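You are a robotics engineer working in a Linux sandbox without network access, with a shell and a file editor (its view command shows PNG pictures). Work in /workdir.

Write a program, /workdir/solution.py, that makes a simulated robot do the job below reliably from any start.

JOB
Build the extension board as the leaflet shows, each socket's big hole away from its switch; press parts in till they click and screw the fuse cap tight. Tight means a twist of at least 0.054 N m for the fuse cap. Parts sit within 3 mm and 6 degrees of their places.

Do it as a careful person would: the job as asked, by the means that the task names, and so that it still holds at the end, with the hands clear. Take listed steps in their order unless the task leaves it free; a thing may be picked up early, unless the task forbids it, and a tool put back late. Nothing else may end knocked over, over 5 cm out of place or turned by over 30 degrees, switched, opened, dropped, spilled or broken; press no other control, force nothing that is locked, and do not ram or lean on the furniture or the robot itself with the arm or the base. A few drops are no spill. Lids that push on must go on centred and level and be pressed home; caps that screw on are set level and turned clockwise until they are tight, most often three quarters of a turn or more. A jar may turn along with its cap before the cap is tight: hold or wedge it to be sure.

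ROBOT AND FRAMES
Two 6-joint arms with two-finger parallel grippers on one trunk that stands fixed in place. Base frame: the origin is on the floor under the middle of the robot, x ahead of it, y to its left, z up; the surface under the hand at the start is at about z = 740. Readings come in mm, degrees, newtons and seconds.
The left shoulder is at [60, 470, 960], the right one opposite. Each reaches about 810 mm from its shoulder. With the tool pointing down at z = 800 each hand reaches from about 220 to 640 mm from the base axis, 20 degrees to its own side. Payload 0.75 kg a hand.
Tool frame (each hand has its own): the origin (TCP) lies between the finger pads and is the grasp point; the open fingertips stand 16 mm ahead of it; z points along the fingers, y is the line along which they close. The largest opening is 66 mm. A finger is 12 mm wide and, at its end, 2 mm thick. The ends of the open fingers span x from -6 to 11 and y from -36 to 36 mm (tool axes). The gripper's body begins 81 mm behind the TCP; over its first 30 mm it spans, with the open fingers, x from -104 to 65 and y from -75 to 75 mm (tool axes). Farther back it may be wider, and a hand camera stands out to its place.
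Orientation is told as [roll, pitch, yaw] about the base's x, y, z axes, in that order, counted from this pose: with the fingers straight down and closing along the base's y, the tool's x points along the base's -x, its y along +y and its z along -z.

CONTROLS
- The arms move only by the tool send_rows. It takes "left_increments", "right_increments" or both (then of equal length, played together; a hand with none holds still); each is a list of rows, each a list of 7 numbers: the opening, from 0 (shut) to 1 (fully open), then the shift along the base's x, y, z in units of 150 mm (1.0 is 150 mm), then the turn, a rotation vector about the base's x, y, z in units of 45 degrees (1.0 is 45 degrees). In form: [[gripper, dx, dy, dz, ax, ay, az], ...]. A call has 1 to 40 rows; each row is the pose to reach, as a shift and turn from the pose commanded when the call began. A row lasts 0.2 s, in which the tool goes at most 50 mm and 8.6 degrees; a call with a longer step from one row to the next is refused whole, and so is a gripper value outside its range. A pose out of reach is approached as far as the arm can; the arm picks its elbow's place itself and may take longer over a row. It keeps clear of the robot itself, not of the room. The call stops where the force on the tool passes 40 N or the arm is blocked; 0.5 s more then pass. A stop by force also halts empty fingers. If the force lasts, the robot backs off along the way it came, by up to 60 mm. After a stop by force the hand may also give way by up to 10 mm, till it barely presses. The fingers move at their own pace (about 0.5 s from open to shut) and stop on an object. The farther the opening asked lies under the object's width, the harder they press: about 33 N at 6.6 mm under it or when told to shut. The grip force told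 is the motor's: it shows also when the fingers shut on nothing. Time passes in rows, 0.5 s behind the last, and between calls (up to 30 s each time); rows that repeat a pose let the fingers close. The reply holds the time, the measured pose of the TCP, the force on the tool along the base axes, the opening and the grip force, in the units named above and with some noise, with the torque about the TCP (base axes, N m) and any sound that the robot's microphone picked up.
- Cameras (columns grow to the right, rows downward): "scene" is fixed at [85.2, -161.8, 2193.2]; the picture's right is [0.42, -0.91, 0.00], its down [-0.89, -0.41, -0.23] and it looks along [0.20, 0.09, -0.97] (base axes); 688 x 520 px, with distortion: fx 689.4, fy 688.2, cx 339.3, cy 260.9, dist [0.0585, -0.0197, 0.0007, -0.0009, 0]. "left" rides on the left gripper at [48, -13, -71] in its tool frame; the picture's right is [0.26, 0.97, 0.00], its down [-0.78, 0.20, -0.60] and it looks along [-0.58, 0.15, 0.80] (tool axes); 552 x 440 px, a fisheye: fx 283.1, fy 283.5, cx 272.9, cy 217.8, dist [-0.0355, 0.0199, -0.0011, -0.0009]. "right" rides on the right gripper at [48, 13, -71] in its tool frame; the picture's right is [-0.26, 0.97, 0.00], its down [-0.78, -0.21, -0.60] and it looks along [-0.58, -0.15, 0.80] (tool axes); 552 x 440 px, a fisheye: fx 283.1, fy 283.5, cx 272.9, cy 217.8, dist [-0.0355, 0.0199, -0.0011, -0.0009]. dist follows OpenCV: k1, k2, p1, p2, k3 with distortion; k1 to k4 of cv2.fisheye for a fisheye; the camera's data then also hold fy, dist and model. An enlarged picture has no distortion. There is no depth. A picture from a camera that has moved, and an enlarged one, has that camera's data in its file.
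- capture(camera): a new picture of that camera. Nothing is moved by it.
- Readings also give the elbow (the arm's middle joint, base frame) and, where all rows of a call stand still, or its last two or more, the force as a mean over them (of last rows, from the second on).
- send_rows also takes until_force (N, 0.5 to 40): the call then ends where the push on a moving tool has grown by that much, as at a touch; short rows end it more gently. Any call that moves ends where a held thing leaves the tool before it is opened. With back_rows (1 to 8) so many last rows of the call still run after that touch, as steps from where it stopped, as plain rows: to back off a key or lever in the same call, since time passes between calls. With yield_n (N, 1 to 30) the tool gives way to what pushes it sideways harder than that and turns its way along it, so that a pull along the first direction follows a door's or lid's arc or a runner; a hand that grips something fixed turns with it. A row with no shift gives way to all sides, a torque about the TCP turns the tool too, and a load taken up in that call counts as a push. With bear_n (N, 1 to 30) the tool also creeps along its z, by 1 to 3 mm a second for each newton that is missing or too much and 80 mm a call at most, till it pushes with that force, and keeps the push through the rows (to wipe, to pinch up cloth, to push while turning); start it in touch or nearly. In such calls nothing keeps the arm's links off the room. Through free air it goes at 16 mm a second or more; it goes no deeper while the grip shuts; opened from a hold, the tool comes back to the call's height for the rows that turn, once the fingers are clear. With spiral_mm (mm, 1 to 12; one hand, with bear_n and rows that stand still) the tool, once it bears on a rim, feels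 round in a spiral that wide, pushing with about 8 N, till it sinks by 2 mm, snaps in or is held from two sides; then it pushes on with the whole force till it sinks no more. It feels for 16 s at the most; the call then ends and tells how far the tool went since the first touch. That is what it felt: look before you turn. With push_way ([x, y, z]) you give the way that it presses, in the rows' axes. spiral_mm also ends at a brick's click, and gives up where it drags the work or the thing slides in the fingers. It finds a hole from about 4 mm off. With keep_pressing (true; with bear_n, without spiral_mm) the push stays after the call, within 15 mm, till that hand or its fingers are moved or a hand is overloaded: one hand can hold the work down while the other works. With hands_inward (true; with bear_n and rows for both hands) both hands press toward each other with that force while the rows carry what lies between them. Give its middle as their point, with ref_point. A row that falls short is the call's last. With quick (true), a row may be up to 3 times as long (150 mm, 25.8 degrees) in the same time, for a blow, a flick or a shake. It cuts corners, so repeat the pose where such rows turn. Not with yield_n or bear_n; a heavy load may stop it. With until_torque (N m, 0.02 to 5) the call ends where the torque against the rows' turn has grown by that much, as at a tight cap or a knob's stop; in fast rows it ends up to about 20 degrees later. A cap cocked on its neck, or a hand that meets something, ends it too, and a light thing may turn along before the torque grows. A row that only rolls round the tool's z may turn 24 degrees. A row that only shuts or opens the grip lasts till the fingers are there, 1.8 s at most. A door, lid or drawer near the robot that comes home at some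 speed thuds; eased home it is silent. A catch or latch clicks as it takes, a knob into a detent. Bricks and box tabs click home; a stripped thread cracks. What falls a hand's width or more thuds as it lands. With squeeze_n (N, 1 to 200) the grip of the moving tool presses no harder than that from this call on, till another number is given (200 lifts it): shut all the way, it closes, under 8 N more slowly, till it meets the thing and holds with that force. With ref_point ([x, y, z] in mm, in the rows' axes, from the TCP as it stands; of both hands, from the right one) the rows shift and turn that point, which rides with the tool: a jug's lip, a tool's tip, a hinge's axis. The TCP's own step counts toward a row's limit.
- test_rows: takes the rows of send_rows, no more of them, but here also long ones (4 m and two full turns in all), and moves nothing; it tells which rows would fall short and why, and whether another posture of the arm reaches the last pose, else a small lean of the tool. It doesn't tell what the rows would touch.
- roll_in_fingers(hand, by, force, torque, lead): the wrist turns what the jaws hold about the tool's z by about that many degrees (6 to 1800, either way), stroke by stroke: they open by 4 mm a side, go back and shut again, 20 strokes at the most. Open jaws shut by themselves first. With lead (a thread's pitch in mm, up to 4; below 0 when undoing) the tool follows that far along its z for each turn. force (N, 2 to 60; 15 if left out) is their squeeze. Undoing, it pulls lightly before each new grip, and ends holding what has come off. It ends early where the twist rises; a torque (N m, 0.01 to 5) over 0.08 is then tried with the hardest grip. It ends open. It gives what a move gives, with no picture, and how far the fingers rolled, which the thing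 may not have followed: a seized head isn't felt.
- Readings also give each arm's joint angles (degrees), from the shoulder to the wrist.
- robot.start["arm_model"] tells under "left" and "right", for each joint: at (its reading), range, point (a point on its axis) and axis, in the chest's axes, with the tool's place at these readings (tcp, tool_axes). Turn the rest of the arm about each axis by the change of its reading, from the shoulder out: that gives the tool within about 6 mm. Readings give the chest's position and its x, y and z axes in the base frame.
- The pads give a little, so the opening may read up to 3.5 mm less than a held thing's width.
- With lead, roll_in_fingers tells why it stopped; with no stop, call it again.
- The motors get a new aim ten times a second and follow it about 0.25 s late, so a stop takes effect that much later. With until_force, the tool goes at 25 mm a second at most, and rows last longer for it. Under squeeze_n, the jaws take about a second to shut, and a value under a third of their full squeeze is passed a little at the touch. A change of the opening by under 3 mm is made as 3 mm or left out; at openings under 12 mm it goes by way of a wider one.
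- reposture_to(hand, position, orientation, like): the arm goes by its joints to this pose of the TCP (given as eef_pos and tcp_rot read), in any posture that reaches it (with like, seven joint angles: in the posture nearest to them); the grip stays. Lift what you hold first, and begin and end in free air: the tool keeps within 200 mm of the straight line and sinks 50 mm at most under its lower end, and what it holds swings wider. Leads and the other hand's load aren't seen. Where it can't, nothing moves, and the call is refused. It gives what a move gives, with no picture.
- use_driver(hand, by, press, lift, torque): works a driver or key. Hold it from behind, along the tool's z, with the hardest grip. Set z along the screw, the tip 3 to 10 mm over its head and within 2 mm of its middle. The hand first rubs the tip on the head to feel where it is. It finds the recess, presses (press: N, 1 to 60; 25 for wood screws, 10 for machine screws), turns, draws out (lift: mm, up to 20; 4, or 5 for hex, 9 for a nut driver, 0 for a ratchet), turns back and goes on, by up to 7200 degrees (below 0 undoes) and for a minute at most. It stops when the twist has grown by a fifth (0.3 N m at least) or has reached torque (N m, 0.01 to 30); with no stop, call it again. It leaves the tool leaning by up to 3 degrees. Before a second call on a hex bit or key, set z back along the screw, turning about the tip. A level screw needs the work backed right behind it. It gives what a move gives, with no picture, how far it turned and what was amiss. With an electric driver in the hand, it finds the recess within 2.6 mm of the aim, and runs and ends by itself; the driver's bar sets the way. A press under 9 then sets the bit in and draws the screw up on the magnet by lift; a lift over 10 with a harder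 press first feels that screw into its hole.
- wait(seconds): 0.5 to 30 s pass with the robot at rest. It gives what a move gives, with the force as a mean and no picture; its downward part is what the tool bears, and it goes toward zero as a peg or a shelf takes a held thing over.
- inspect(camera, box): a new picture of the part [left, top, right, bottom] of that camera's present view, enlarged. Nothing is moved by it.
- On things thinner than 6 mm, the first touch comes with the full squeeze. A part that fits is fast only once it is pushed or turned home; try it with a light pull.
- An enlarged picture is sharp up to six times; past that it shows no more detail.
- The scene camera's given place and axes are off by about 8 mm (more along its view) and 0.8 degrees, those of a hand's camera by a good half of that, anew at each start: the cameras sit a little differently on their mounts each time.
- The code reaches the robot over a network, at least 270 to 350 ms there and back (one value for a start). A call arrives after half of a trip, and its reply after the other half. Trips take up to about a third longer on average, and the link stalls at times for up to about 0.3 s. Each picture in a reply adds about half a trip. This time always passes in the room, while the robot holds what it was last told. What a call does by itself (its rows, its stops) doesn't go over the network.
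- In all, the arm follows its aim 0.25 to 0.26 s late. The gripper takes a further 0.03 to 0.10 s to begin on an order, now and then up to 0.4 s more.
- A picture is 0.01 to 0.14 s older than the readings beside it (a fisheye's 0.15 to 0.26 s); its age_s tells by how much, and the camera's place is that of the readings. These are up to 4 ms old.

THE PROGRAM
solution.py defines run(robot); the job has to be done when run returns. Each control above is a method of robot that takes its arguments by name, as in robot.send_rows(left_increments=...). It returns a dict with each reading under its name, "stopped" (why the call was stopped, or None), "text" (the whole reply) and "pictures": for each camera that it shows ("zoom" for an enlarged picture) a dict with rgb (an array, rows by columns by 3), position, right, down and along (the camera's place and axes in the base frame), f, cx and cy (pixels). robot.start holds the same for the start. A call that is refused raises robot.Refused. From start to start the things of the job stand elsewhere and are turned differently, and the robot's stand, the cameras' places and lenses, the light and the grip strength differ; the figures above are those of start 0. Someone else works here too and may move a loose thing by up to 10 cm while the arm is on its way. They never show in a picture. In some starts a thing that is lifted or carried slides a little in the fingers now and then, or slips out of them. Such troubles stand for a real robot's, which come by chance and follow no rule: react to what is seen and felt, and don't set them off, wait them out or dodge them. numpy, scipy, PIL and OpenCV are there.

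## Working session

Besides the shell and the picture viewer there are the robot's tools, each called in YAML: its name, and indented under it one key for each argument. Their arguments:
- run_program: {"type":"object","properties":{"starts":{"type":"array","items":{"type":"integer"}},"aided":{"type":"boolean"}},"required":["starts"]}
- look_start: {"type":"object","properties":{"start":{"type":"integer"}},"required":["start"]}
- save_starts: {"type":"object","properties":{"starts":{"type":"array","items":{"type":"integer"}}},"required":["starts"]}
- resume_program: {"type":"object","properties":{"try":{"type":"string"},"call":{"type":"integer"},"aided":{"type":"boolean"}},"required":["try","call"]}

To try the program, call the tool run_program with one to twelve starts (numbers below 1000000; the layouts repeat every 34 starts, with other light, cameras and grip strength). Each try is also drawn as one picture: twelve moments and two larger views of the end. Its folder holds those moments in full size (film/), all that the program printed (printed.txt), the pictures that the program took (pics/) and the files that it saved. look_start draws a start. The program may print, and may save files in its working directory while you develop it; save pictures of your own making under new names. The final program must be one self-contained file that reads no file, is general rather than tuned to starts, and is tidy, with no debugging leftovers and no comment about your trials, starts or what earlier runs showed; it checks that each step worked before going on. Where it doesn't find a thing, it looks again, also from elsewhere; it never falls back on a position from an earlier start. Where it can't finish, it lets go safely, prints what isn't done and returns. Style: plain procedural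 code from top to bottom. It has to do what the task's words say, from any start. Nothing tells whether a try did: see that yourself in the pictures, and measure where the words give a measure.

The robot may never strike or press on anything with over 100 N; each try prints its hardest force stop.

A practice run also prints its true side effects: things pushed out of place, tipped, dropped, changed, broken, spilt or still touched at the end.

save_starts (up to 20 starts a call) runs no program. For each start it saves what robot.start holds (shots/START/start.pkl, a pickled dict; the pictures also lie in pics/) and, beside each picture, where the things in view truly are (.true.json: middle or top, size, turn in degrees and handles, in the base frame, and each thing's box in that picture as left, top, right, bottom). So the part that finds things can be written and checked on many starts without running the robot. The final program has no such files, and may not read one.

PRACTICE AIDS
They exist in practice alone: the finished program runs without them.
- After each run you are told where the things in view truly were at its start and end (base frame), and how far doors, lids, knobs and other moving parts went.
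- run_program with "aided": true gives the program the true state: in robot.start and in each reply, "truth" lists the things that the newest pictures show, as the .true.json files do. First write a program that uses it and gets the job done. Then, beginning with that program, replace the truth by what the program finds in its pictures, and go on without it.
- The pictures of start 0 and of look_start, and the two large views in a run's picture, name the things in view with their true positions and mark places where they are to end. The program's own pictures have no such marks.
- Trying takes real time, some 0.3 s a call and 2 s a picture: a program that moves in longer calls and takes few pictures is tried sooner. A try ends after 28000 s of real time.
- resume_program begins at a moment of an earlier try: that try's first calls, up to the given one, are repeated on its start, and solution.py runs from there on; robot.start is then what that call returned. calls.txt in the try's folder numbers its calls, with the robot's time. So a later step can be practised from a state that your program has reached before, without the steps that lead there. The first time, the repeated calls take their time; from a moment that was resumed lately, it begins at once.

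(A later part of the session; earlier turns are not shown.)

```bash
cd /workdir && cat src/45_finding.py src/50_clearance.py src/55_moving.py
```

```text
# ---------------------------------------------------------------- finding things on the table

COUNTS = {kind: 4 if kind in ("socket", "switch") else 1 for kind in MODELS}
LEAFLET_WIDTH = 430
STANDING = ("loose", "seated")
ROUND = ("holder", "lamp", "fuse", "cap")
# How each kind can rest: (tilt, turn about its own axis before the tilt), the usual way first.
RESTS = {kind: [(0, 0)] for kind in MODELS} | {kind: [(0, 0), (81.6, 90)] for kind in RAIL_PLACES} | {
    "switch": [(82.9, 0), (0, 0), (81.1, 90), (180, 0)],
    "charger": [(82.9, 0), (0, 0), (81.1, 90), (180, 0)],
    "socket": [(0, 0), (180, 0), (76, 0), (76, 180), (81.1, 90), (81.1, -90)],
    "surge guard": [(0, 0), (90, 0), (90, 90)],
    "holder": [(90, 0), (0, 0)], "lamp": [(90, 0), (0, 0), (180, 0)], "fuse": [(90, 0)], "cap": [(0, 0), (90, 0)]}


def bounds(kind):
    points = MODELS[kind]["points"]
    return points.min(0), points.max(0)


def middle(kind):
    return np.mean(bounds(kind), 0)


def resting(kind, rest):
    """The pose of a part that rests on z = 0, with its middle over the origin."""
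    R = ry(rest[0]) @ rz(rest[1])
    lowest = 0 if kind == "frame" else (MODELS[kind]["points"] @ R[2]).min()
    return pose(R, (*-(R @ middle(kind))[:2], -lowest))


def centre_of(thing):
    return apply(thing["pose"], middle(thing["kind"]))


def tint(rgb):
    """How colours differ from the bare table's, in brightness and in hue."""
    return (np.sqrt(rgb / COLOURS["table"]) - 1).astype(np.float32) @ OPPONENT


def sharpened(contrast):
    """Weakens what has soft edges, as shadows have."""
    return contrast - 0.7 * cv2.GaussianBlur(contrast, (0, 0), 3, borderType=cv2.BORDER_CONSTANT)


def table_spot(view, pixel):
    eye = view["pose"][:3, 3]
    return eye[:2] - (pixel - view["centre"])[..., ::-1] * (eye[2] - TABLE) / view["f"]


def add_contrast(view):
    """Takes the light and the table's own colour out of a top view, and marks the table's top in it."""
    size = view["rgb"].shape[1::-1]
    small = cv2.resize(view["smooth"], None, fx=1 / 6, fy=1 / 6, interpolation=cv2.INTER_AREA) + 1
    covered = cv2.resize(view["covered"] * 1.0, small.shape[1::-1], interpolation=cv2.INTER_AREA) > 0.99
    table = np.median(small[covered], 0)
    covered &= np.linalg.norm(tint(small / table * COLOURS["table"])[..., 1:], axis=2) < 0.1
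    for tolerance in (0.3, 0.15, 0.1, 0.07):
        bare = (covered & (np.linalg.norm(tint(small / table * COLOURS["table"]), axis=2) < tolerance))[..., None]
        table = ((cv2.GaussianBlur(small * bare, (0, 0), 8) + 1e-3 * table)
                 / (cv2.GaussianBlur(np.float32(bare), (0, 0), 8)[..., None] + 1e-3))
    top = cv2.convexHull(cv2.findNonZero(cv2.morphologyEx(np.uint8(bare), cv2.MORPH_OPEN, np.ones((5, 5)))))
    view["on table"] = cv2.fillConvexPoly(np.zeros(size[::-1], np.uint8), top * 6 + 3, 1)
    view["contrast"] = tint(view["smooth"] / cv2.resize(table, size) * COLOURS["table"]) * view["covered"][..., None]
    return view


def template(view, model, T, border):
    """A part's expected contrast, the pixels that count (it and a border), and their window."""
    pixels = project(view, apply(T, model["points"]))[0]
    window = (*(pixels.min(0) - border - 1).astype(int), *(pixels.max(0) + border + 2).astype(int))
    _, faces, colours, _, _ = draw(view, [(model, T)], window)
    mask = cv2.dilate(np.float32(faces > 0), cv2.getStructuringElement(cv2.MORPH_ELLIPSE, (2 * border + 1,) * 2))
    return cv2.GaussianBlur(tint(colours)[faces], (0, 0), 0.8) * mask[..., None], mask, window


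def crop(image, window):
    x0, y0, x1, y1 = window
    return cv2.warpAffine(image, np.float32([[1, 0, -x0], [0, 1, -y0]]), (int(x1 - x0), int(y1 - y0)),
                          flags=cv2.INTER_NEAREST)


def likeness(view, model, T):
    """1 where the view shows just this part in this pose, 0 where it shows bare table."""
    expected, mask, window = template(view, model, T, 3)
    seen = crop(view["contrast"], window) * mask[..., None]
    expected *= np.maximum(crop(np.float32(view["covered"]), window), 0.5)[..., None]
    return 2 * np.sum(seen * expected) / (np.sum(seen ** 2) + np.sum(expected ** 2))


def candidates(view, model, rest, yaws):
    """Poses at which templates of a part in this resting pose match the view, the best first."""
    size = np.ptp(model["points"], axis=0)
    scale = 4 if size[1] > 100 else 3 if size[0] > 100 else 2
    contrast = sharpened(cv2.resize(view["contrast"], None, fx=1 / scale, fy=1 / scale, interpolation=cv2.INTER_AREA))
    coarse = {"f": view["f"] / scale, "centre": (view["centre"] + 0.5) / scale - 0.5, "pose": view["pose"]}
    energy = (contrast ** 2).sum(2)
    allowed = cv2.resize(cv2.erode(view["on table"], np.ones((13, 13))), energy.shape[::-1],
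                         interpolation=cv2.INTER_NEAREST)
    cell = int(coarse["f"] * min(8 / size[2], 0.5))
    found = []
    for v in range(0, energy.shape[0], cell):
        for u in range(0, energy.shape[1], cell):
            shape = np.array(energy[v:v + cell, u:u + cell].shape[::-1])
            if (energy * allowed)[max(v - 8, 0):v + cell + 8, max(u - 8, 0):u + cell + 8].max() < 0.05:
                continue
            spot = table_spot(coarse, (u, v) + shape // 2)
            scores = []
            for yaw in yaws:
                expected, mask, window = template(coarse, model, at(*spot, TABLE, yaw) @ rest, 2)
                expected = sharpened(expected) * mask[..., None]
                window = window + np.r_[-(shape // 2), shape - 1 - shape // 2]
                cross = cv2.matchTemplate(crop(contrast, window), expected, cv2.TM_CCORR)
                power = cv2.matchTemplate(crop(energy, window), mask, cv2.TM_CCORR)
                scores.append(2 * cross / (power + np.sum(expected ** 2)))
            best = np.max(scores, 0) * allowed[v:v + cell, u:u + cell]
            for row, column in np.argwhere((best > 0.3) & (best == cv2.dilate(best, np.ones((9, 9))))):
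                spot = table_spot(coarse, np.array([u + column, v + row]))
                yaw = yaws[np.argmax([score[row, column] for score in scores])]
                found.append((best[row, column], at(*spot, TABLE, yaw) @ rest))
    return [T for _, T in sorted(found, key=lambda match: -match[0])]


def lookalikes(kind, T):
    """This pose and those that look much like it."""
    if kind == "socket":
        return list(T @ pose(rz([0, 90, 180, 270])))
    if kind == "block":
        return list(T @ pose(rz([0, 180])))
    if kind == "charger" and abs(T[2, 2]) < 0.7:
        body = pose(p=apply(T, (0, 0, 8)))
        return [T, body @ pose(rz(180)) @ inv(body) @ T]
    return [T]


def matches(view, kind, model, rest, count):
    """The best few places of a part in a view, fitted to the edges there: (merit, pose) for each."""
    size = np.ptp(model["points"], axis=0)
    yaws = np.arange(0, 180 if kind in (*RAIL_PLACES, "surge guard") and rest[0] == 0 else 360,
                     360 if kind in ROUND and rest[0] % 180 == 0 else 15 if size[0] < 100 else 3 if size[1] < 20 else 6)
    tried = []
    for T in candidates(view, model, resting(kind, rest), yaws):
        if len(tried) < count and all(norm((T - other)[:3, 3]) > size[0] / 5 + 4 for other in tried):
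            tried.append(T)
    fits = [refine(view, model, T, T, spread((5, 5, 2), (1, 1, 8)), reaches=(6, 3, 2))
            for rough in tried for T in lookalikes(kind, rough)]
    if size[0] > 100:
        fits += [locate(view, model, T, spread((3, 3, 1), (0.6, 0.6, 2)), reaches=(3, 2)) for T in tried]
    return [((likeness(view, model, fit["pose"]) + fit["score"]) / 2, fit["pose"]) for fit in fits if fit]


def settled(kind, T, eye):
    """The nearest pose in which a part rests on the table, along the line of sight."""
    rest = min((resting(kind, rest) for rest in RESTS[kind]), key=lambda rest: rest_error(kind, rest, T))
    centre, height = apply(T, middle(kind)), TABLE + apply(rest, middle(kind))[2]
    centre = eye + (centre - eye) * (height - eye[2]) / (centre[2] - eye[2])
    if kind in ROUND:
        yaw = heading(T[:3, 2]) if abs(rest[2, 2]) < 0.5 else 0
    else:
        yaw = heading((T[:3, :3] @ rest[:3, :3].T)[:, 0])
    return at(*centre[:2], TABLE, yaw) @ rest


def rest_error(kind, rest, T):
    return abs(rest[2, 2] - T[2, 2]) if kind in ROUND else norm(rest[2, :3] - T[2, :3])


def cover_up(view, outline):
    """Blanks what is explained already, so that no other part is found in it."""
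    hull = cv2.convexHull(np.rint(outline).astype(np.int32))
    cv2.fillConvexPoly(view["contrast"], hull, (0, 0, 0))
    cv2.polylines(view["contrast"], [hull], True, (0, 0, 0), 3)


def silhouette(view, thing):
    return project(view, apply(thing["pose"], MODELS[thing["kind"]]["points"]))[0]


def find_leaflet(view):
    """The middle of the leaflet's foot, with x pointing behind it: the nearest long edge with light behind."""
    light = cv2.blur(view["contrast"][..., 0], (5, 1))
    edge = np.float32(np.roll(light, 2, 0) - np.roll(light, -2, 0) > 0.06)
    lines = []
    for yaw in np.arange(-20, 20, 0.5):
        x, y = np.mgrid[540:820, -500:800]
        spots = apply(at(0, 0, TABLE, yaw), np.stack([x, y, 0 * x], -1))
        cover = cv2.blur(cv2.remap(edge, project(view, spots)[0].astype(np.float32), None, cv2.INTER_NEAREST),
                         (LEAFLET_WIDTH, 1), borderType=cv2.BORDER_CONSTANT)
        lines += [(cover[k].max(), at(0, 0, TABLE, yaw) @ at(x[k, 0], y[0, cover[k].argmax()], 0))
                  for k in np.argsort(-cover.max(1))[:12]]
    best = max(cover for cover, _ in lines)
    if best < 0.5:
        raise Setback("the leaflet isn't to be seen")
    return min((foot for cover, foot in lines if cover > 0.92 * best), key=lambda foot: foot[0, 3])


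def cover_leaflet(view, foot):
    """The leaflet shows all the parts, so nothing is looked for on it or behind it."""
    side = LEAFLET_WIDTH / 2
    outline = apply(foot, [(x, y, z) for x, z in ((5, 0), (400, 0), (75, 140)) for y in (-side, side)])
    pixels = np.rint(project(view, outline)[0]).astype(np.int32)
    cv2.fillConvexPoly(view["on table"], cv2.convexHull(pixels), 0)


def find_things(view, wanted, rests=1):
    """Finds up to so many of each kind, in so many ways of resting. Large kinds could hide small ones."""
    found = []
    for kinds in (["shell"], ["cover", "frame", "block"], [*RAIL_PLACES, "socket"],
                  ["surge guard", "switch", "holder", "charger", "lamp", "cap"], ["fuse"]):
        ranked = [(merit, T, kind, likeness(view, MODELS[kind], T))
                  for kind in kinds if wanted.get(kind) for rest in RESTS[kind][:rests]
                  for merit, T in matches(view, kind, MODELS[kind], rest, wanted[kind] + 11)]
        for merit, T, kind, whole in sorted(ranked, key=lambda match: -match[0]):
            lacking = sum(thing["kind"] == kind for thing in found) < wanted[kind]
            if lacking and merit > (0.55 if kind == "shell" else 0.63) and likeness(view, MODELS[kind], T) > whole - 0.1:
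                found.append({"kind": kind, "pose": settled(kind, T, view["pose"][:3, 3]), "state": "loose",
                              "merit": merit})
                cover_up(view, silhouette(view, found[-1]))
    return found


# ---------------------------------------------------------------- keeping clear of things
# The room is a map of heights with cells of 1 mm. What clears it stays clear when raised.

MAP_LOW, MAP_SIZE = np.array([100, -720]), np.array([820, 1600])
MARGINS = (2, 5, 10)
OVERHEAD = {"f": 1e6, "centre": np.zeros(2),
            "pose": pose(np.array([[0, 1, 0], [1, 0, 0], [0, 0, -1.0]]), (*MAP_LOW, TABLE + 1e6))}


def frame_points(x0, x1, y0, y1, z, spacing):
    """Points along the sides of a level rectangle."""
    corners = level(rectangle(x1 - x0, y1 - y0, (x0 + x1) / 2, (y0 + y1) / 2), z)
    return np.vstack([np.linspace(a, b, int(norm(b - a) / spacing) + 1, endpoint=False)
                      for a, b in zip(corners, np.roll(corners, 1, 0))])


def finger_points(heights, spacing):
    """Points on both fingers when they are shut."""
    half = np.vstack([frame_points(*(np.interp(-z, -FINGER[:, 0], FINGER[:, k]) for k in (1, 2, 3, 4)), z, spacing)
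                      for z in heights]) + (0, 0.01, 0)
    return np.vstack([half, half * (1, -1, 1)])


FINGERTIP = np.array([2.8, 0, 16])
TIP_POINTS = finger_points((16, 12, 8, 3, -3, -9, -14), 7)
ROOT_POINTS = finger_points((-24, -35, -50, -65), 20)
BODY_POINTS = np.vstack([frame_points(*section, 18) for section in (
    (-35, 30, -75, 75, -81), (-35, 30, -75, 75, -115), (30, 66, -34, 34, -70), (30, 66, -34, 34, -97),
    (-104, -70, -23, 23, -88), (-117, -70, -23, 23, -108), (-110, -60, -23, 23, -135),
    (-40, 40, -40, 40, -160), (-40, 40, -45, 45, -210))])


def opened(points, opening):
    return points + np.sign(points[:, 1:2]) * (0, opening / 2, 0)


def room_heights(world):
    """The table, the robot's stand, the wall and the leaflet."""
    x, y = np.ogrid[:MAP_SIZE[0], :MAP_SIZE[1]]
    x, y = x + MAP_LOW[0], y + MAP_LOW[1]
    heights = np.full(MAP_SIZE, TABLE, np.float32)
    stand = np.mean([apply(arm["foot"], SHOULDERS[hand]) for hand, arm in world["arms"].items()], 0)
    heights[(x < stand[0] + 118) & (np.abs(y - stand[1]) < 620)] = 834
    heights[np.hypot(x - stand[0], np.abs(y - stand[1]) - 470) < 115] = 940
    foot = world["leaflet"]
    behind, along = ((x - foot[0, 3]) * foot[0, k] + (y - foot[1, 3]) * foot[1, k] for k in (0, 1))
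    sheet = (behind > -6) & (np.abs(along) < LEAFLET_WIDTH / 2 + 15)
    heights[sheet] = TABLE + np.minimum((behind[sheet] + 10) / np.tan(27 * DEG), 280)
    heights[:, y[0] > world["wall"]] = 2000
    return heights


def relief(world, without=()):
    """The heights of the room and its things, grown sideways by each of the margins."""
    things = [(MODELS[thing["kind"]], thing["pose"]) for thing in world["things"]
              if thing["state"] in STANDING and not any(thing is other for other in without)]
    nearness = draw(OVERHEAD, things, (0, 0, *MAP_SIZE[::-1]))[0].astype(float)
    heights = np.maximum(world["room"], TABLE + 1e6 - 1 / np.maximum(nearness, 1e-9)).astype(np.float32)
    maps = []
    for step in np.diff((0, *MARGINS)):
        heights = cv2.dilate(heights, cv2.getStructuringElement(cv2.MORPH_ELLIPSE, (2 * int(step) + 1,) * 2))
        maps.append(heights)
    return maps


def clearances(maps, poses, points):
    """For each map and each pose, how high the lowest of these points stays above the map."""
    gaps = np.zeros((len(maps), len(poses)), np.float32)
    points = points.T.astype(np.float32)
    for first in range(0, len(poses), 2000):
        T = poses[first:first + 2000].astype(np.float32)
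        x, y, z = (T[:, k, :3] @ points + T[:, k, 3:] for k in range(3))
        cells = (np.clip((x + np.float32(0.5 - MAP_LOW[0])).astype(np.int32), 0, MAP_SIZE[0] - 1) * MAP_SIZE[1]
                 + np.clip((y + np.float32(0.5 - MAP_LOW[1])).astype(np.int32), 0, MAP_SIZE[1] - 1))
        for k, heights in enumerate(maps):
            gaps[k, first:first + 2000] = (z - heights.take(cells)).min(1)
    return gaps


def near_stand(arm, q, points):
    """True where the robot, by its own reckoning, would not let these points come so near to its stand."""
    X = apply(forward(arm["hand"], q), points)
    return ((X[..., 0] < 183) & (X[..., 2] < 840)).any(-1)


def hand_points(arm):
    """Points on the whole hand and on what it holds."""
    points = [opened(TIP_POINTS, arm["opening"]), opened(ROOT_POINTS, arm["opening"]), BODY_POINTS]
    if arm["held"]:
        low, high = bounds(arm["held"]["kind"])
        points += [apply(arm["in hand"], frame_points(low[0], high[0], low[1], high[1], z, 12))
                   for z in (low[2], high[2])]
    return np.vstack(points)


# ---------------------------------------------------------------- moving

PARKED = {hand: backward(hand, pose(rz(-side * 97) @ DOWN, (30, side * 235, 1010)))
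          for hand, side in zip(HANDS, (1, -1))}
ASIDE = {hand: backward(hand, pose(rz(side * 20) @ DOWN, (330, side * 520, 1050))) for hand, side in zip(HANDS, (1, -1))}
HOVER = 50.0
MOST_BIAS = np.array([0.5, 0.45, 0.6, 1.0, 1.0, 1.0])


def follow(world, arm, path, extra=0.0, pressing=False, **options):
    """Takes the joints through a path, leading each by its friction; extra is added to the aims."""
    aims = []
    for q in path:
        arm["way"] = np.clip(arm["way"] + (q - arm["target"]) / 0.1, -1, 1)
        arm["target"] = q
        aims.append(q + lag(q, arm["way"]) + arm["bias"])
    reply = play(world, arm, np.array(aims) + extra, **options)
    if arm["held"] and (arm["opening"] < arm["held width"] / 2 or "left the tool" in reply["text"]):
        thing = arm["held"]
        thing["pose"], thing["state"], arm["held"] = held_pose(arm), "dropped", None
        raise Setback(f"the {thing['kind']} has slipped out of the fingers")
    if reply["stopped"] and not pressing:
        raise Setback(f"the {arm['hand']} arm was stopped: {reply['stopped']}")
    return reply


def take_bearings(world, arm):
    """After a stop the commanded pose is only roughly known. This settles it; the hand must be in free air."""
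    if arm["unsure"]:
        reposture(world, arm, np.clip(arm["joints"] + lag(arm["joints"], 0), LOWEST, HIGHEST))


def resample(arm, corners, step, ease=0):
    """Joint angles along a path with corners, about so many mm apart, the first and last steps shorter."""
    lengths = [0]
    for a, b in zip(corners, corners[1:]):
        tips = apply(true_pose(arm, np.linspace(a, b, 9)), np.zeros((1, 3)))[:, 0]
        turned = max(norm(twist_to(true_pose(arm, a), true_pose(arm, b))[3:]), 0.7 * np.abs(b - a).max())
        lengths.append(lengths[-1] + max(np.linalg.norm(np.diff(tips, axis=0), axis=1).sum(), 6 * turned, 0.01))
    count = int(np.ceil(lengths[-1] / step)) + ease
    speeds = np.minimum(np.minimum(np.arange(count) + 1, count - np.arange(count)), ease + 1)
    stations = np.cumsum(speeds) / speeds.sum() * lengths[-1]
    return np.stack([np.interp(stations, lengths, column) for column in np.array(corners).T], 1)


def drawn_in(arm, q, up, inward):
    T = shifted(true_pose(arm, q), UP * up - rz(q[0])[:, 0] * inward)
    wanted = joints_for(arm, T)
    wanted[3:] = q[3:] + np.clip(wrap(wanted[3:] - q[3:]), -20, 20)
    return np.clip(wanted, LOWEST + 2, HIGHEST - 2)


def travel(world, arm, goal):
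    """Goes to joint angles by the lowest way round that keeps well clear of everything."""
    take_bearings(world, arm)
    maps, points, start = relief(world), hand_points(arm), arm["target"]
    routes = []
    for up, inward in ((0, 0), (30, 0), (70, 20), (120, 50), (90, 120), (170, 140), (150, 230)):
        corners = [start, drawn_in(arm, start, up, inward), drawn_in(arm, goal, up, inward), goal]
        if inward > 40:
            corners[1:-1] = [drawn_in(arm, start, 40, 10), *corners[1:-1], drawn_in(arm, goal, 40, 10)]
        gaps = clearances(maps, true_pose(arm, resample(arm, corners, 8)), points)
        routes.append((np.sum(gaps[2] < 20) + 20 * np.sum(gaps[1] < 8), len(routes), corners))
        if routes[-1][0] == 0:
            break
    arm["bias"] = np.zeros(6)
    return follow(world, arm, resample(arm, min(routes)[2], 40, ease=2))


def straight(arm, T, step):
    """Joint angles along the straight line to a pose, with short steps at both ends."""
    start = true_pose(arm, arm["target"])
    twist = twist_to(start, T)
    count = int(np.ceil(max(norm(twist[:3]), 6 * norm(twist[3:])) / step)) + 2
    shares = (1 - np.cos(np.arange(1, count + 1) / count * np.pi)) / 2
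    return np.clip(joints_for(arm, np.array([nudged(start, twist * share) for share in shares])), LOWEST, HIGHEST)


def glide(world, arm, T, step=10.0, **options):
    return follow(world, arm, straight(arm, T, step), **options)


def relax(world, arm):
    """Aims where the joints are, so that the hand no longer strains against what it touches."""
    arm["target"], arm["way"] = arm["joints"], np.zeros(6)
    follow(world, arm, [arm["target"]], pressing=True)


def rise(world, arm, height=HOVER):
    T = raised(true_pose(arm, arm["target"]), height)
    if glide(world, arm, T, pressing=True)["stopped"]:
        glide(world, arm, T)
    take_bearings(world, arm)


def miss(arm, T, points):
    """How far these points of the tool lie to the side of where they would be at T."""
    return np.linalg.norm((apply(tool_pose(arm), points) - apply(T, points))[:, :2], axis=1).max()


def arrive(world, arm, T, points, tolerance):
    """Comes down onto a pose, each joint moving as it will in the descent, and learns what is amiss."""
    q = joints_for(arm, T)
    run_up = joints_for(arm, raised(T, 8)) - q
    run_up = np.where(run_up < 0, -1, 1) * np.maximum(np.abs(run_up), 0.4)
    for _ in range(5):
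        follow(world, arm, q + run_up * np.array([1, 1, 1, 0.75, 0.5, 0.3, 0.15, 0.05, 0])[:, None])
        if miss(arm, T, points) < tolerance and abs(tool_pose(arm)[2, 3] - T[2, 3]) < 2 * tolerance:
            return True
        arm["bias"] = np.clip(arm["bias"] + 0.8 * (q - arm["joints"]), -MOST_BIAS, MOST_BIAS)
        tolerance *= 1.15
    return False


def sink(world, arm, T, point):
    """Goes straight down till a point of the tool is as low as at T or is held up, and learns what is amiss."""
    for share in (0.75, 1, 1):
        aimed = true_pose(arm, arm["target"])
        left, allowed = (apply(P, point)[2] - apply(T, point)[2] for P in (tool_pose(arm), raised(aimed, 2.5)))
        step = min(left * share, allowed)
        if step < 0.6:
            break
        follow(world, arm, np.linspace(arm["target"], joints_for(arm, raised(aimed, -step)), int(step / 2) + 2)[1:])
    q = joints_for(arm, T)
    arm["bias"], arm["target"] = arm["bias"] + arm["target"] - q, q


def set_grip(world, arm, opening, **options):
    arm["grip"] = float(np.clip(opening, 0, FULL_OPENING))
    return follow(world, arm, [arm["target"]] * 3, **options)


def is_parked(arm):
    return norm(arm["target"] - PARKED[arm["hand"]]) < 10


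def park(world, but=None):
    for hand, arm in world["arms"].items():
        if arm is not but and not is_parked(arm):
            travel(world, arm, PARKED[hand])


ATTITUDES = np.array([rz(way) @ ry(tilt) @ rz(roll - way) @ DOWN for tilt in (0, 15, 30, 45, 60)
                      for way in range(0, 360 if tilt else 1, 20) for roll in range(0, 360, 20)])


def viewpoints(arm, maps, target, distance):
    """Joint angles from which the hand's camera sees a point past the fingers, and each view's slant."""
    eye = arm["camera"][:3, 3]
    sight = (np.array([0, 0, 90]) - eye) / norm((0, 0, 90) - eye)
    poses = pose(ATTITUDES, target - ATTITUDES @ (eye + sight * distance))
    q = joints_for(arm, poses)
    fine = np.flatnonzero(leeway(q) > 4)
    fine = fine[clearances(maps[2:], poses[fine], hand_points(arm))[0] > 25]
    return q[fine], np.arccos(-(ATTITUDES[fine] @ sight)[:, 2]) / DEG
```

```bash
cd /workdir && cat src/60_calibrating.py src/65_planning.py src/70_surveying.py src/75_handling.py
```

```text
# ---------------------------------------------------------------- calibrating the arms on the shell
# An arm's errors: six joint offsets, the shift and tilt of its foot, the shift and turn of its camera.

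ERROR_SIZES = np.array([2.5, 1.5, 1.5, 4, 4, 4, 20, 20, 6, 0.4, 0.4, 4, 4, 4, 0.5, 0.5, 0.5])


def with_errors(arm, errors):
    shoulder, eye = pose(p=SHOULDERS[arm["hand"]]), pose(p=arm["camera"][:3, 3])
    return {"offsets": errors[:6], "foot": nudged(shoulder, np.r_[errors[6:11], 0]) @ inv(shoulder),
            "lens error": nudged(eye, errors[11:]) @ inv(eye)}


def seen_at(arm, errors, view):
    """Where a view puts the shell if the arm has these errors."""
    trial = {**arm, **with_errors(arm, errors)}
    return true_pose(trial, view["joints"]) @ trial["lens error"] @ view["shell"]


def sensitivity(arm, errors, view):
    T = seen_at(arm, errors, view)
    return np.array([twist_to(T, seen_at(arm, errors + step, view)) for step in np.eye(17) * 0.01]).T / 0.01


def fit_errors(arm, errors, views, shell):
    """The errors that best explain the views, their covariance and each view's misfit."""
    for _ in range(4):
        information, pull, misfits = np.diag(ERROR_SIZES ** -2), -errors / ERROR_SIZES ** 2, []
        for view in views:
            J, residual = sensitivity(arm, errors, view), twist_to(seen_at(arm, errors, view), shell)
            weight = np.linalg.inv(2 * view["covariance"] + spread(0.4, 0.08))
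            misfits.append(residual @ weight @ residual)
            weight /= 1 + misfits[-1] / 20 * (len(views) > 4)
            information += J.T @ weight @ J
            pull += J.T @ weight @ residual
        errors = errors + np.linalg.solve(information, pull)
    return errors, np.linalg.inv(information), np.array(misfits)


def calibrate(world, arm):
    """Looks at the shell in many postures, till enough views agree on the arm's errors."""
    shell, maps = world["board"]["pose"], relief(world)
    park(world, but=arm)
    choices = []
    for x, distance in ((-50, 200), (50, 200), (0, 280), (0, 400)):
        q, slant = viewpoints(arm, maps, apply(shell, (x, 0, 20)), distance)
        choices += list(q[(slant < 55) & (np.abs(q[:, 5]) < 130) & (np.abs(q[:, 3]) < 90)])
    choices = np.array(choices)
    errors, covariance, views, misfits = np.zeros(17), np.diag(ERROR_SIZES ** 2), [], []
    novelty = -np.abs(choices - np.median(choices, 0)).sum(1)
    for attempt in range(18):
        travel(world, arm, choices[novelty.argmax()])
        apart = np.linalg.norm((choices - choices[novelty.argmax()]) * (3, 3, 2, 1, 1.5, 0.6), axis=1)
        novelty = np.minimum(novelty, apart) if attempt else apart
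        picture = hand_picture(world, arm, surroundings("shell", shell, 12 if len(views) > 3 else 40), 1000)
        view = {"joints": arm["joints"], "shell": picture["mounted"] @ inv(picture["pose"]) @ shell}
        J = sensitivity(arm, errors, view)
        fit = locate(picture, MODELS["shell"], shell, J @ covariance @ J.T + spread(2, 0.5), [fingers(arm)])
        if fit and fit["score"] > 0.55:
            fit = refine(picture, MODELS["shell"], fit["pose"], fit["pose"], spread(20, 5), [fingers(arm)], (3, 2))
            view.update(shell=picture["mounted"] @ inv(picture["pose"]) @ fit["pose"], covariance=fit["covariance"])
            views.append(view)
            errors, covariance, misfits = fit_errors(arm, errors, views, shell)
            arm.update(with_errors(arm, errors))
            trace("view", arm["hand"], arm["joints"].round(), round(fit["score"], 2), misfits.round(), picture=picture, fits=[fit])
        if np.sum(np.less(misfits, 30)) >= 11:
            trace("errors", errors, np.sqrt(np.diag(covariance)))
            return
    raise Setback(f"the {arm['hand']} camera's views of the shell don't agree")


# ---------------------------------------------------------------- choosing grasps
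# A part that no hand can take straight to its place is put down on the way, once or twice.

# Ways to hold each kind: the part's axis along which the fingers close, the width, the point between
# the pads, how low and how far to the side of it a fingertip may go, the most tilt, and a cost.
CLOSINGS = {"x": rz(90), "y": np.eye(3), "z": rx(90)}
GRIPS = {
    **{name: [("y", 7.7, (x, 0, z), 6, 99, 45, abs(x) / 25 + (z > 11) * 2)
              for x in (0, -26, 26, -52, 52) for z in (11, 16)] for name in RAIL_PLACES},
    "surge guard": [("y", 40, (0, 0, 11), 3.5, 9, 110, 0), ("x", 24, (0, 0, 11), 3.5, 17, 110, 0)],
    "frame": [("y", 59.5, (-4, -26.25, 8.5), 3.5, 99, 35, 0), ("y", 20.5, (-4, -6.75, 8.5), 3.5, 99, 15, 1)]
    + [("x", 15, (x, 16, 8.5), 3.5, 99, 35, 3) for x in (-30, 22)],
    "charger": [("y", 45, (0, 0, 24), 4.5, 8, 180, 0), ("x", 22, (0, 0, 24), 4.5, 19, 180, 0.5),
                ("z", 28, (0, 0, 14), 99, 6, 135, 2)],
    "socket": [("y", 45, (0, 0, 24), 4.5, 19, 180, 0), ("x", 44, (0, 0, 24), 4.5, 19, 180, 0)],
    "switch": [("y", 30, (0, 0, 24), 4.5, 8, 180, 0), ("x", 22, (0, 0, 24), 4.5, 12, 180, 0),
               ("z", 29, (0, 0, 14.5), 99, 6, 135, 2)],
    "holder": [("y", 19.6, (0, 0, 24), 4.5, 7, 120, 0), ("z", 36, (0, 0, 18), 99, 5, 135, 3)],
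    "lamp": [("y", 14, (0, 0, 24.5), 5, 4.7, 120, 0), ("z", 30, (0, 0, 15), 99, 4, 135, 3)],
    "cover": [("y", 56.8, (-4, -27.6, 8), 3, 99, 25, 0), ("y", 15.1, (-4, -6.75, 8), 3, 99, 20, 1),
              ("y", 56.8, (-4, -27.6, 7), 5, 99, 35, 0.2)]
    + [("x", 6.6, (x, 14, 7), 5, 99, 35, 3) for x in (-30, 22)],
    "fuse": [("y", 6, (0, 0, 26), 7, 1.8, 110, 0)],
    "cap": [("y", 22.3, (0, 0, 14), 7, 9, 110, 0)],
}

# How far the tool may lean on a round part that is put in, with the camera higher and lower: its foot must be seen.
LEANS = {"holder": (-16, 16), "lamp": (-16, 16), "fuse": (-11, 41), "cap": (-1, 1)}


def grasps_of(kind):
    """Poses of the tool in the part's frame, with each one's width and cost."""
    poses, widths, costs = [], [], []
    for line, width, point, low, side, most, cost in GRIPS[kind]:
        for tilt in np.arange(-most, most + 1, 5):
            for flip in (0, 180) if line != "z" or abs(tilt) >= 45 else ():
                R = ry(tilt) @ rz(flip) @ DOWN
                T = pose(R, -R @ (0 if kind == "cap" else 2.0, 0, 9))
                tips = apply(T, TIP_POINTS[TIP_POINTS[:, 2] > 7])
                way = -np.sign(tilt) * (20 < abs(tilt) < 160)
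                T = shifted(T, (-way * max((way * tips[:, 0]).max() - side, 0), 0,
                                max(-low - tips[:, 2].min(), 0) * (abs(tilt) < 115)))
                poses.append(pose(CLOSINGS[line], point) @ T)
                widths.append(width)
                costs.append(cost)
    return {"poses": np.array(poses), "widths": np.array(widths), "costs": np.array(costs)}


GRASPS = {kind: grasps_of(kind) for kind in GRIPS}


def equivalents(kind, T):
    """The poses of a part that can't be told from this one."""
    if kind in ROUND and abs(T[2, 2]) > 0.7:
        return T @ pose(rz(np.arange(0, 360, 15)))
    if kind in ROUND:
        return pose(rz(heading(T[:3, 2])) @ ry(np.arccos(T[2, 2]) / DEG), T[:3, 3])[None]
    return T @ pose(rz([0] if kind in ("socket", "frame", "cover") else [0, 180]))


def tool_costs(arm, maps, tools, openings, inserting=False):
    """The cost of coming down to each of these poses of the tool; infinite where the hand can't."""
    costs = np.full(len(tools), np.inf)
    index = np.flatnonzero(tools[:, 2, 2] < -np.cos(58 * DEG))
    q = joints_for(arm, tools[index])
    index, q = index[leeway(q) > 2], q[leeway(q) > 2]
    above = joints_for(arm, raised(tools[index], HOVER))
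    room = np.minimum(leeway(q), leeway(above))
    fine = (room > 2) & (np.abs(above - q).max(1) < 30)
    index, q, room = index[fine], q[fine], room[fine]
    tilt = np.arccos(np.minimum(-tools[index, 2, 2], 1)) / DEG
    costs[index] = (tilt / 35) ** 2 + np.maximum(1 - room / 12, 0) ** 2 * 3 + np.maximum(1 - q[:, 4] / 35, 0) * 4
    if inserting:
        eye = apply(tools[index], arm["camera"][None, :3, 3])[:, 0] - tools[index, :3, 3]
        costs[index] += np.maximum(0.65 - eye[:, 2] / np.linalg.norm(eye, axis=1), 0) * 12
        costs[index] += np.maximum(tilt - 38, 0) / 4
    for opening in np.unique(openings):
        some = index[openings[index] == opening]
        points = np.vstack([opened(ROOT_POINTS, opening), BODY_POINTS])
        tips = clearances(maps[:2], tools[some], opened(TIP_POINTS, opening))
        body = clearances(maps[1:], tools[some], points)
        close = tools[some, 0, 3] < 360
        costs[some[close][near_stand(arm, q[openings[index] == opening][close], points)]] = np.inf
        costs[some] += np.where((tips[0] < 1) | (body[0] < 4), np.inf,
                                1.5 * (tips[1] < 1) + 3 * np.clip(1 - body[1] / 15, 0, 1))
    return costs


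def options(world, maps, kind, poses, spare, inserting=False):
    """For each of these poses, the cost of each grasp of each hand, and the equivalent pose that has it."""
    variants = [equivalents(kind, T) for T in poses]
    ends = np.cumsum([len(group) for group in variants])[:-1]
    tools = (np.vstack(variants)[:, None] @ GRASPS[kind]["poses"]).reshape(-1, 4, 4)
    openings = np.minimum(GRASPS[kind]["widths"] + 2 * spare, FULL_OPENING)
    costs = np.hstack([tool_costs(arm, maps, tools, np.resize(openings, len(tools)), inserting).reshape(-1, len(openings))
                       for arm in world["arms"].values()])
    groups = np.split(costs, ends)
    return (np.array([group.min(0) for group in groups]),
            [group[cost.argmin(0)] for group, cost in zip(variants, groups)])


def stopovers(world, maps, kind, count):
    """Free poses on the table at which a part could be put down."""
    rng = np.random.default_rng(world["moves"])
    rests = RESTS[kind][:2 if kind in ("switch", "charger", "holder", "lamp") else 1]
    spots = rng.uniform((230, -350, TABLE), (620, 480, TABLE), (40000, 3))
    spots[::2] = rng.uniform((230, -130, TABLE), (480, 130, TABLE), (20000, 3))
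    poses = pose(rz(rng.uniform(0, 360, len(spots))), spots)
    poses = poses @ np.array([resting(kind, rest) for rest in rests])[rng.integers(len(rests), size=len(spots))]
    low, high = bounds(kind)
    body = np.array(np.meshgrid(*(np.linspace(a, b, int((b - a) / 16) + 2) for a, b in zip(low, high)))).reshape(3, -1).T
    blocked = np.where((maps[2] > TABLE + 1) | ~world["table"], 1e4, 0).astype(np.float32)
    poses = poses[clearances([blocked], poses, apply(np.eye(4), [middle(kind)]))[0] > 0]
    return poses[clearances([blocked], poses, body)[0] > 0][:count]


def plan_move(world, thing, goal):
    """The next move of a part on its way to the goal; None if there is no way."""
    kind, maps = thing["kind"], relief(world, [thing])
    grasps = GRASPS[kind]
    extra = np.tile(grasps["costs"], 2)
    (start,), (starts,) = options(world, maps, kind, [thing["pose"]], 5)
    (end,), (ends,) = options(world, maps, kind, [goal], 2.5, inserting=True)
    lean = np.tile(heading(-grasps["poses"][:, 2, [2, 0]]), 2)
    end = end + np.where(lean == np.clip(lean, *LEANS.get(kind, (-180, 180))), 0, np.inf)
    total, target, final = start + end + extra, ends, True
    if total.min() > 7:
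        poses = stopovers(world, maps, kind, 150 if kind in ROUND else 400)
        costs, variants = options(world, maps, kind, poses, 5) if len(poses) else (np.zeros((0, len(end))), [])
        rest_of_way = (costs + end + extra).min(1)
        if len(poses) and (costs + start + rest_of_way[:, None]).min() > 8:
            onward = (costs + extra + rest_of_way[:, None]).min(0) + 4
            rest_of_way = np.minimum(rest_of_way, (costs + onward).min(1))
        detours = costs + start + extra + rest_of_way[:, None] + 4
        if len(poses) and detours.min() < total.min():
            best = detours.min(1).argmin()
            total, target, final = detours[best], variants[best], False
    best = total.argmin()
    if not np.isfinite(total[best]):
        return None
    hand, number = divmod(best, len(grasps["poses"]))
    return {"thing": thing, "arm": world["arms"][HANDS[hand]], "grasp": grasps["poses"][number], "final": final,
            "width": grasps["widths"][number], "from": starts[best], "to": target[best], "cost": total[best]}


# ---------------------------------------------------------------- the map of the table
# A thing is loose, held, seated in the board, dropped, or gone from where the map had it.

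SEARCH_SPOTS = [(x, y, TABLE) for x in (310, 530) for y in (-340, -120, 100, 320, 520)]


def board_model(world, but=None):
    """The board as it is built so far. What lies under the frame is too dim to be of use."""
    seated = [thing for thing in world["things"] if thing["state"] == "seated" and thing is not but]
    faces = FACES["shell"]
    if any(thing["kind"] == "frame" for thing in seated):
        faces = SHELL_WALL + patch(rectangle(260, 104), 20, "shade")
        seated = [thing for thing in seated if thing["place"][2, 3] > 20]
    return solid(faces + [face for thing in seated for face in placed(FACES[thing["kind"]], thing["place"])])


def move_board(world, T):
    world["board"]["pose"] = T
    for thing in world["things"]:
        if thing["state"] == "seated":
            thing["pose"] = T @ thing["place"]


def things_of(world, kind, states=("loose",)):
    return [thing for thing in world["things"] if thing["kind"] == kind and thing["state"] in states]


def missing(world):
    """How many of each kind the map lacks. The fuse is looked for only once it has left its block."""
    counts = {**COUNTS, "fuse": min(len(things_of(world, "fuse", ("dropped", "gone"))), 1)}
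    counts = {kind: count - len(things_of(world, kind, (*STANDING, "held"))) for kind, count in counts.items()}
    return {kind: count for kind, count in counts.items() if count > 0}


def scene_view(world):
    return add_contrast(top_view(scene_tiles(world), WORK_LOW, WORK_HIGH))


def hand_view(world, spot):
    """Looks down on the table round a spot with a hand's camera; None if no hand can."""
    maps = relief(world)
    choices = [(slant, arm["hand"], q.tolist()) for arm in world["arms"].values() if not arm["held"]
               for q, slant in zip(*viewpoints(arm, maps, spot, 300))]
    if not choices:
        return None
    _, hand, q = min(choices)
    arm = world["arms"][hand]
    park(world, but=arm)
    arm["grip"] = FULL_OPENING
    travel(world, arm, np.array(q))
    picture = hand_picture(world, arm, frame_points(*(spot[[0, 0, 1, 1]] + (-180, 180, -180, 180)), TABLE, 40))
    hidden = draw(picture, [fingers(arm)], (0, 0, *picture["rgb"].shape[1::-1]))[1] > 0
    picture["rgb"] = picture["rgb"] * ~hidden[..., None]
    view = top_view([picture], spot[:2] - 180, spot[:2] + 180)
    view["covered"] &= cv2.erode(view["rgb"].max(2), np.ones((7, 7))) > 0
    return add_contrast(view)


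def survey(world, view):
    """Makes the first map."""
    world["things"] = find_things(view, {"shell": 1, "cover": 1, "frame": 1, "block": 1})
    if not things_of(world, "shell"):
        raise Setback("the board's shell isn't to be seen")
    world["board"], world["leaflet"] = world["things"][0], find_leaflet(view)
    world["home"] = world["board"]["pose"]
    cover_leaflet(view, world["leaflet"])
    world["things"] += find_things(view, missing(world))
    points = np.vstack([surroundings(thing["kind"], thing["pose"], 0)[:, :2] for thing in world["things"]])
    outline = cv2.convexHull(np.rint(points - MAP_LOW)[:, ::-1].astype(np.int32))
    world["table"] = cv2.fillConvexPoly(np.zeros(MAP_SIZE, np.uint8), outline, 1) > 0
    world["wall"] = max(points[:, 1].max() + 30, world["home"][1, 3] + 530)
    world["room"] = room_heights(world)


def find_board(world, view):
    """Finds the board anew, wherever it has got to."""
    model, T = board_model(world), world["board"]["pose"]
    fit = locate(view, model, T, spread((3, 3, 0.5), (0.2, 0.2, 1.5)), reaches=(3, 2))
    if not fit or fit["score"] < 0.55:
        merit, T = max(matches(view, "shell", model, (0, 0), 3), key=lambda match: match[0], default=(0, T))
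        trace("board anew", merit, twist_to(world["board"]["pose"], T))
        if merit > 0.55:
            move_board(world, settled("shell", T, view["pose"][:3, 3]))


def add_from(world, view, doubted=()):
    """Looks for what the map lacks in a view, leaving out what is known and what is doubted."""
    cover_leaflet(view, world["leaflet"])
    for thing in [thing for thing in world["things"] if thing["state"] in STANDING] + list(doubted):
        cover_up(view, silhouette(view, thing))
    for rests in (1, None):
        found = find_things(view, missing(world), rests)
        world["things"] += found
        trace("found", missing(world), [(t["kind"], t["pose"][:2, 3].round(), round(t["merit"], 2)) for t in found], picture=view if rests else None)


def search(world, first_spots=()):
    """Looks over the table with the hands' cameras for as long as the map lacks something."""
    for spot in (*first_spots, *SEARCH_SPOTS):
        if missing(world) and (view := hand_view(world, np.array(spot, float))):
            add_from(world, view)
    world["things"] = [thing for thing in world["things"] if thing["state"] in (*STANDING, "held")]
    if not things_of(world, "fuse", (*STANDING, "held")):
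        world["things"] += [{"kind": "fuse", "pose": block["pose"] @ FUSE_IN_BLOCK, "state": "loose", "block": block}
                            for block in things_of(world, "block")]


def remap(world):
    """Brings the map up to date: with the scene camera, then with the hands' cameras."""
    park(world)
    view = scene_view(world)
    find_board(world, view)
    lost = [thing for thing in world["things"] if thing["state"] in ("dropped", "gone")]
    world["things"] = [thing for thing in world["things"] if thing["state"] != "loose" or thing is world["board"]
                       or thing.get("propped") or likeness(view, MODELS[thing["kind"]], thing["pose"]) > 0.6
                       and not thing.get("block")]
    add_from(world, view, [thing for thing in lost if thing["state"] == "gone"])
    search(world, [(*centre_of(thing)[:2], TABLE) for thing in lost])


# ---------------------------------------------------------------- looking closely, picking up, putting down

def neighbours(world, thing, reach=200):
    return [(MODELS[other["kind"]], other["pose"]) for other in world["things"]
            if other is not thing and other["kind"] != "fuse" and other["state"] in STANDING
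            and norm(centre_of(other) - centre_of(thing)) < reach]


def about(T, point, shift, turn, axes=np.eye(3)):
    """Covariance of the pose T from doubts that are told at a point and in axes of their own."""
    L = lever(T[:3, 3] - point) @ np.kron(np.eye(2), axes)
    return L @ spread(shift, turn) @ L.T


def look_at(world, arm, thing, doubt):
    """The pose of a loose thing as this hand sees it. The fuse is thin, so its block is found first."""
    if thing.get("block"):
        thing["block"]["pose"] = look_at(world, arm, thing["block"], doubt)
    kind = thing["kind"]
    T, doubt = (thing["block"]["pose"] @ FUSE_IN_BLOCK, 1.5) if thing.get("block") else (thing["pose"], doubt)
    picture = hand_picture(world, arm, surroundings(kind, T, 8 + 2 * doubt))
    others = [fingers(arm), *neighbours(world, thing)]
    swing = min(1.2 * doubt, 60 * doubt / np.ptp(bounds(kind), axis=0).max())
    tilt = swing if thing.get("propped") else 0.6
    fits = [locate(picture, MODELS[kind], guess,
                   about(guess, apply(T, middle(kind)), (doubt, doubt, 1.5), (tilt, tilt, swing)), others)
            for guess in lookalikes(kind, T)]
    fit = max(filter(None, fits), key=lambda fit: fit["score"], default=None)
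    trace("look", kind, [round(fit["score"], 2) for fit in fits if fit], fit and twist_to(T, fit["pose"]), picture=picture, fits=[fit])
    if not fit or fit["score"] < 0.5:
        thing["state"] = "gone"
        raise Setback(f"the {kind} isn't where it was")
    return fit["pose"]


def look_in_hand(arm, picture, others=()):
    """Finds how the part lies between the fingers: as before, as it was taken, or else after a slide."""
    kind, tool, others = arm["held"]["kind"], tool_pose(arm), [fingers(arm), *others]
    edges = model_edges(picture, MODELS[kind], held_pose(arm), others)
    fits = [(edges and judge(picture, edges, held_pose(arm)), 0.07)]
    for T, shift, swing, bonus in ((tool @ inv(arm["grasp"]), 1.1, 1, 0), (held_pose(arm), 4, 6, -0.06)):
        covariance = about(T, apply(tool, (2, 0, 11)), (shift, 0.8, shift), (0.7, swing, 0.7), tool[:3, :3])
        fits.append((locate(picture, MODELS[kind], T, covariance, others, good=0.9), bonus))
    enough = max([50] + [0.7 * len(fit["matched"]) for fit, _ in fits if fit])
    merits = [fit["score"] * min(1, len(fit["matched"]) / enough) + bonus if fit else 0 for fit, bonus in fits]
    fit = fits[np.argmax(merits)][0]
    trace("in hand", kind, np.array(merits), fit and twist_to(inv(arm["grasp"]), inv(tool) @ fit["pose"]), picture=picture, fits=[fit])
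    if max(merits) > 0.6:
        arm["in hand"] = inv(tool) @ fit["pose"]
    return max(merits) > 0.5


def pick_up(world, move, seen):
    arm, thing = move["arm"], move["thing"]
    kind, lying = thing["kind"], seen @ inv(thing["pose"]) @ move["from"]
    T = lying @ move["grasp"]
    arrive(world, arm, raised(T, 18), np.array([(0, 0, 12)]), 1.0)
    glide(world, arm, T, 4)
    trace("at grasp", twist_to(T, tool_pose(arm)), arm["force"])
    if tool_pose(arm)[2, 3] - T[2, 3] > 4:
        raise Setback(f"the fingers don't get down round the {kind}")
    set_grip(world, arm, 0, squeeze_n=200)
    trace("shut", arm["opening"], move["width"], twist_to(T, tool_pose(arm)), arm["force"])
    if not -4 < arm["opening"] - move["width"] < 5:
        set_grip(world, arm, max(arm["opening"], move["width"]) + 8)
        raise Setback(f"the fingers haven't shut on the {kind}")
    grasp = move["grasp"] @ nudged(np.eye(4), twist_to(np.eye(4), inv(T) @ tool_pose(arm)) * (1, 0, 1, 0, 1, 0))
    arm.update({"held": thing, "grasp": grasp, "in hand": inv(grasp), "held width": arm["opening"],
                "taken from": lying})
    thing.update(state="held", block=None, propped=False)
    glide(world, arm, raised(T, HOVER))
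    look_in_hand(arm, hand_picture(world, arm, surroundings(kind, held_pose(arm), 8), 1000))


def let_go(world, arm, spare):
    thing = arm["held"]
    thing["pose"], thing["state"], arm["held"] = held_pose(arm), "loose", None
    set_grip(world, arm, arm["opening"] + 2 * spare + 2)


def put_down(world, arm, target):
    thing = arm["held"]
    travel(world, arm, joints_for(arm, raised(target @ inv(arm["in hand"]), HOVER)))
    look_in_hand(arm, hand_picture(world, arm, surroundings(thing["kind"], held_pose(arm), 10)))
    T = target @ inv(arm["in hand"])
    glide(world, arm, raised(T, 8))
    glide(world, arm, raised(T, -2), 3)
    trace("put down", twist_to(T, tool_pose(arm)), arm["force"])
    let_go(world, arm, 5)
    thing["pose"] = target
    rise(world, arm)


def put_aside(world, arm):
    """Puts the held part down wherever the hand can do that best, or else where it was taken from."""
    thing, maps = arm["held"], relief(world)
    poses = [T for spot in stopovers(world, maps, thing["kind"], 300) for T in equivalents(thing["kind"], spot)]
    poses = np.array([arm["taken from"], *poses])
    costs = tool_costs(arm, maps, poses @ inv(arm["in hand"]), np.full(len(poses), arm["opening"] + 12))
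    put_down(world, arm, poses[(costs + 3 * (poses[:, 2, 2] < 0.9)).argmin()])


def fetch(world, kind, goal):
    """Gets a part of this kind into a hand that can bring it to the goal; gives its last move."""
    things = things_of(world, kind)
    if not things:
        raise Setback(f"no {kind} is to be found")
    for _ in range(7):
        world["moves"] += 1
        move = min(filter(None, (plan_move(world, thing, goal) for thing in things)),
                   key=lambda move: move["cost"], default=None)
        if move is None:
            raise Setback(f"no hand can get at the {kind}")
        arm, thing, things = move["arm"], move["thing"], [move["thing"]]
        trace("plan", kind, arm["hand"], move["final"], round(move["cost"], 1), move["width"], move["from"][:3, 3], move["to"][:3, 3], "tilts", [round(angle_between(-(move[end] @ move["grasp"])[:3, 2], UP)) for end in ("from", "to")])
        park(world, but=arm)
        arm["grip"] = min(move["width"] + 10, FULL_OPENING)
        travel(world, arm, joints_for(arm, raised(move["from"] @ move["grasp"], HOVER)))
        seen = look_at(world, arm, thing, 6)
        change = twist_to(thing["pose"], seen)
        if norm(change[3:]) > 25 or norm(change[:3]) > 20:
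            thing["pose"] = seen
            continue
        pick_up(world, move, seen)
        if move["final"]:
            return move
        put_down(world, arm, move["to"])
    raise Setback(f"the {kind} doesn't come into a good grip")
```

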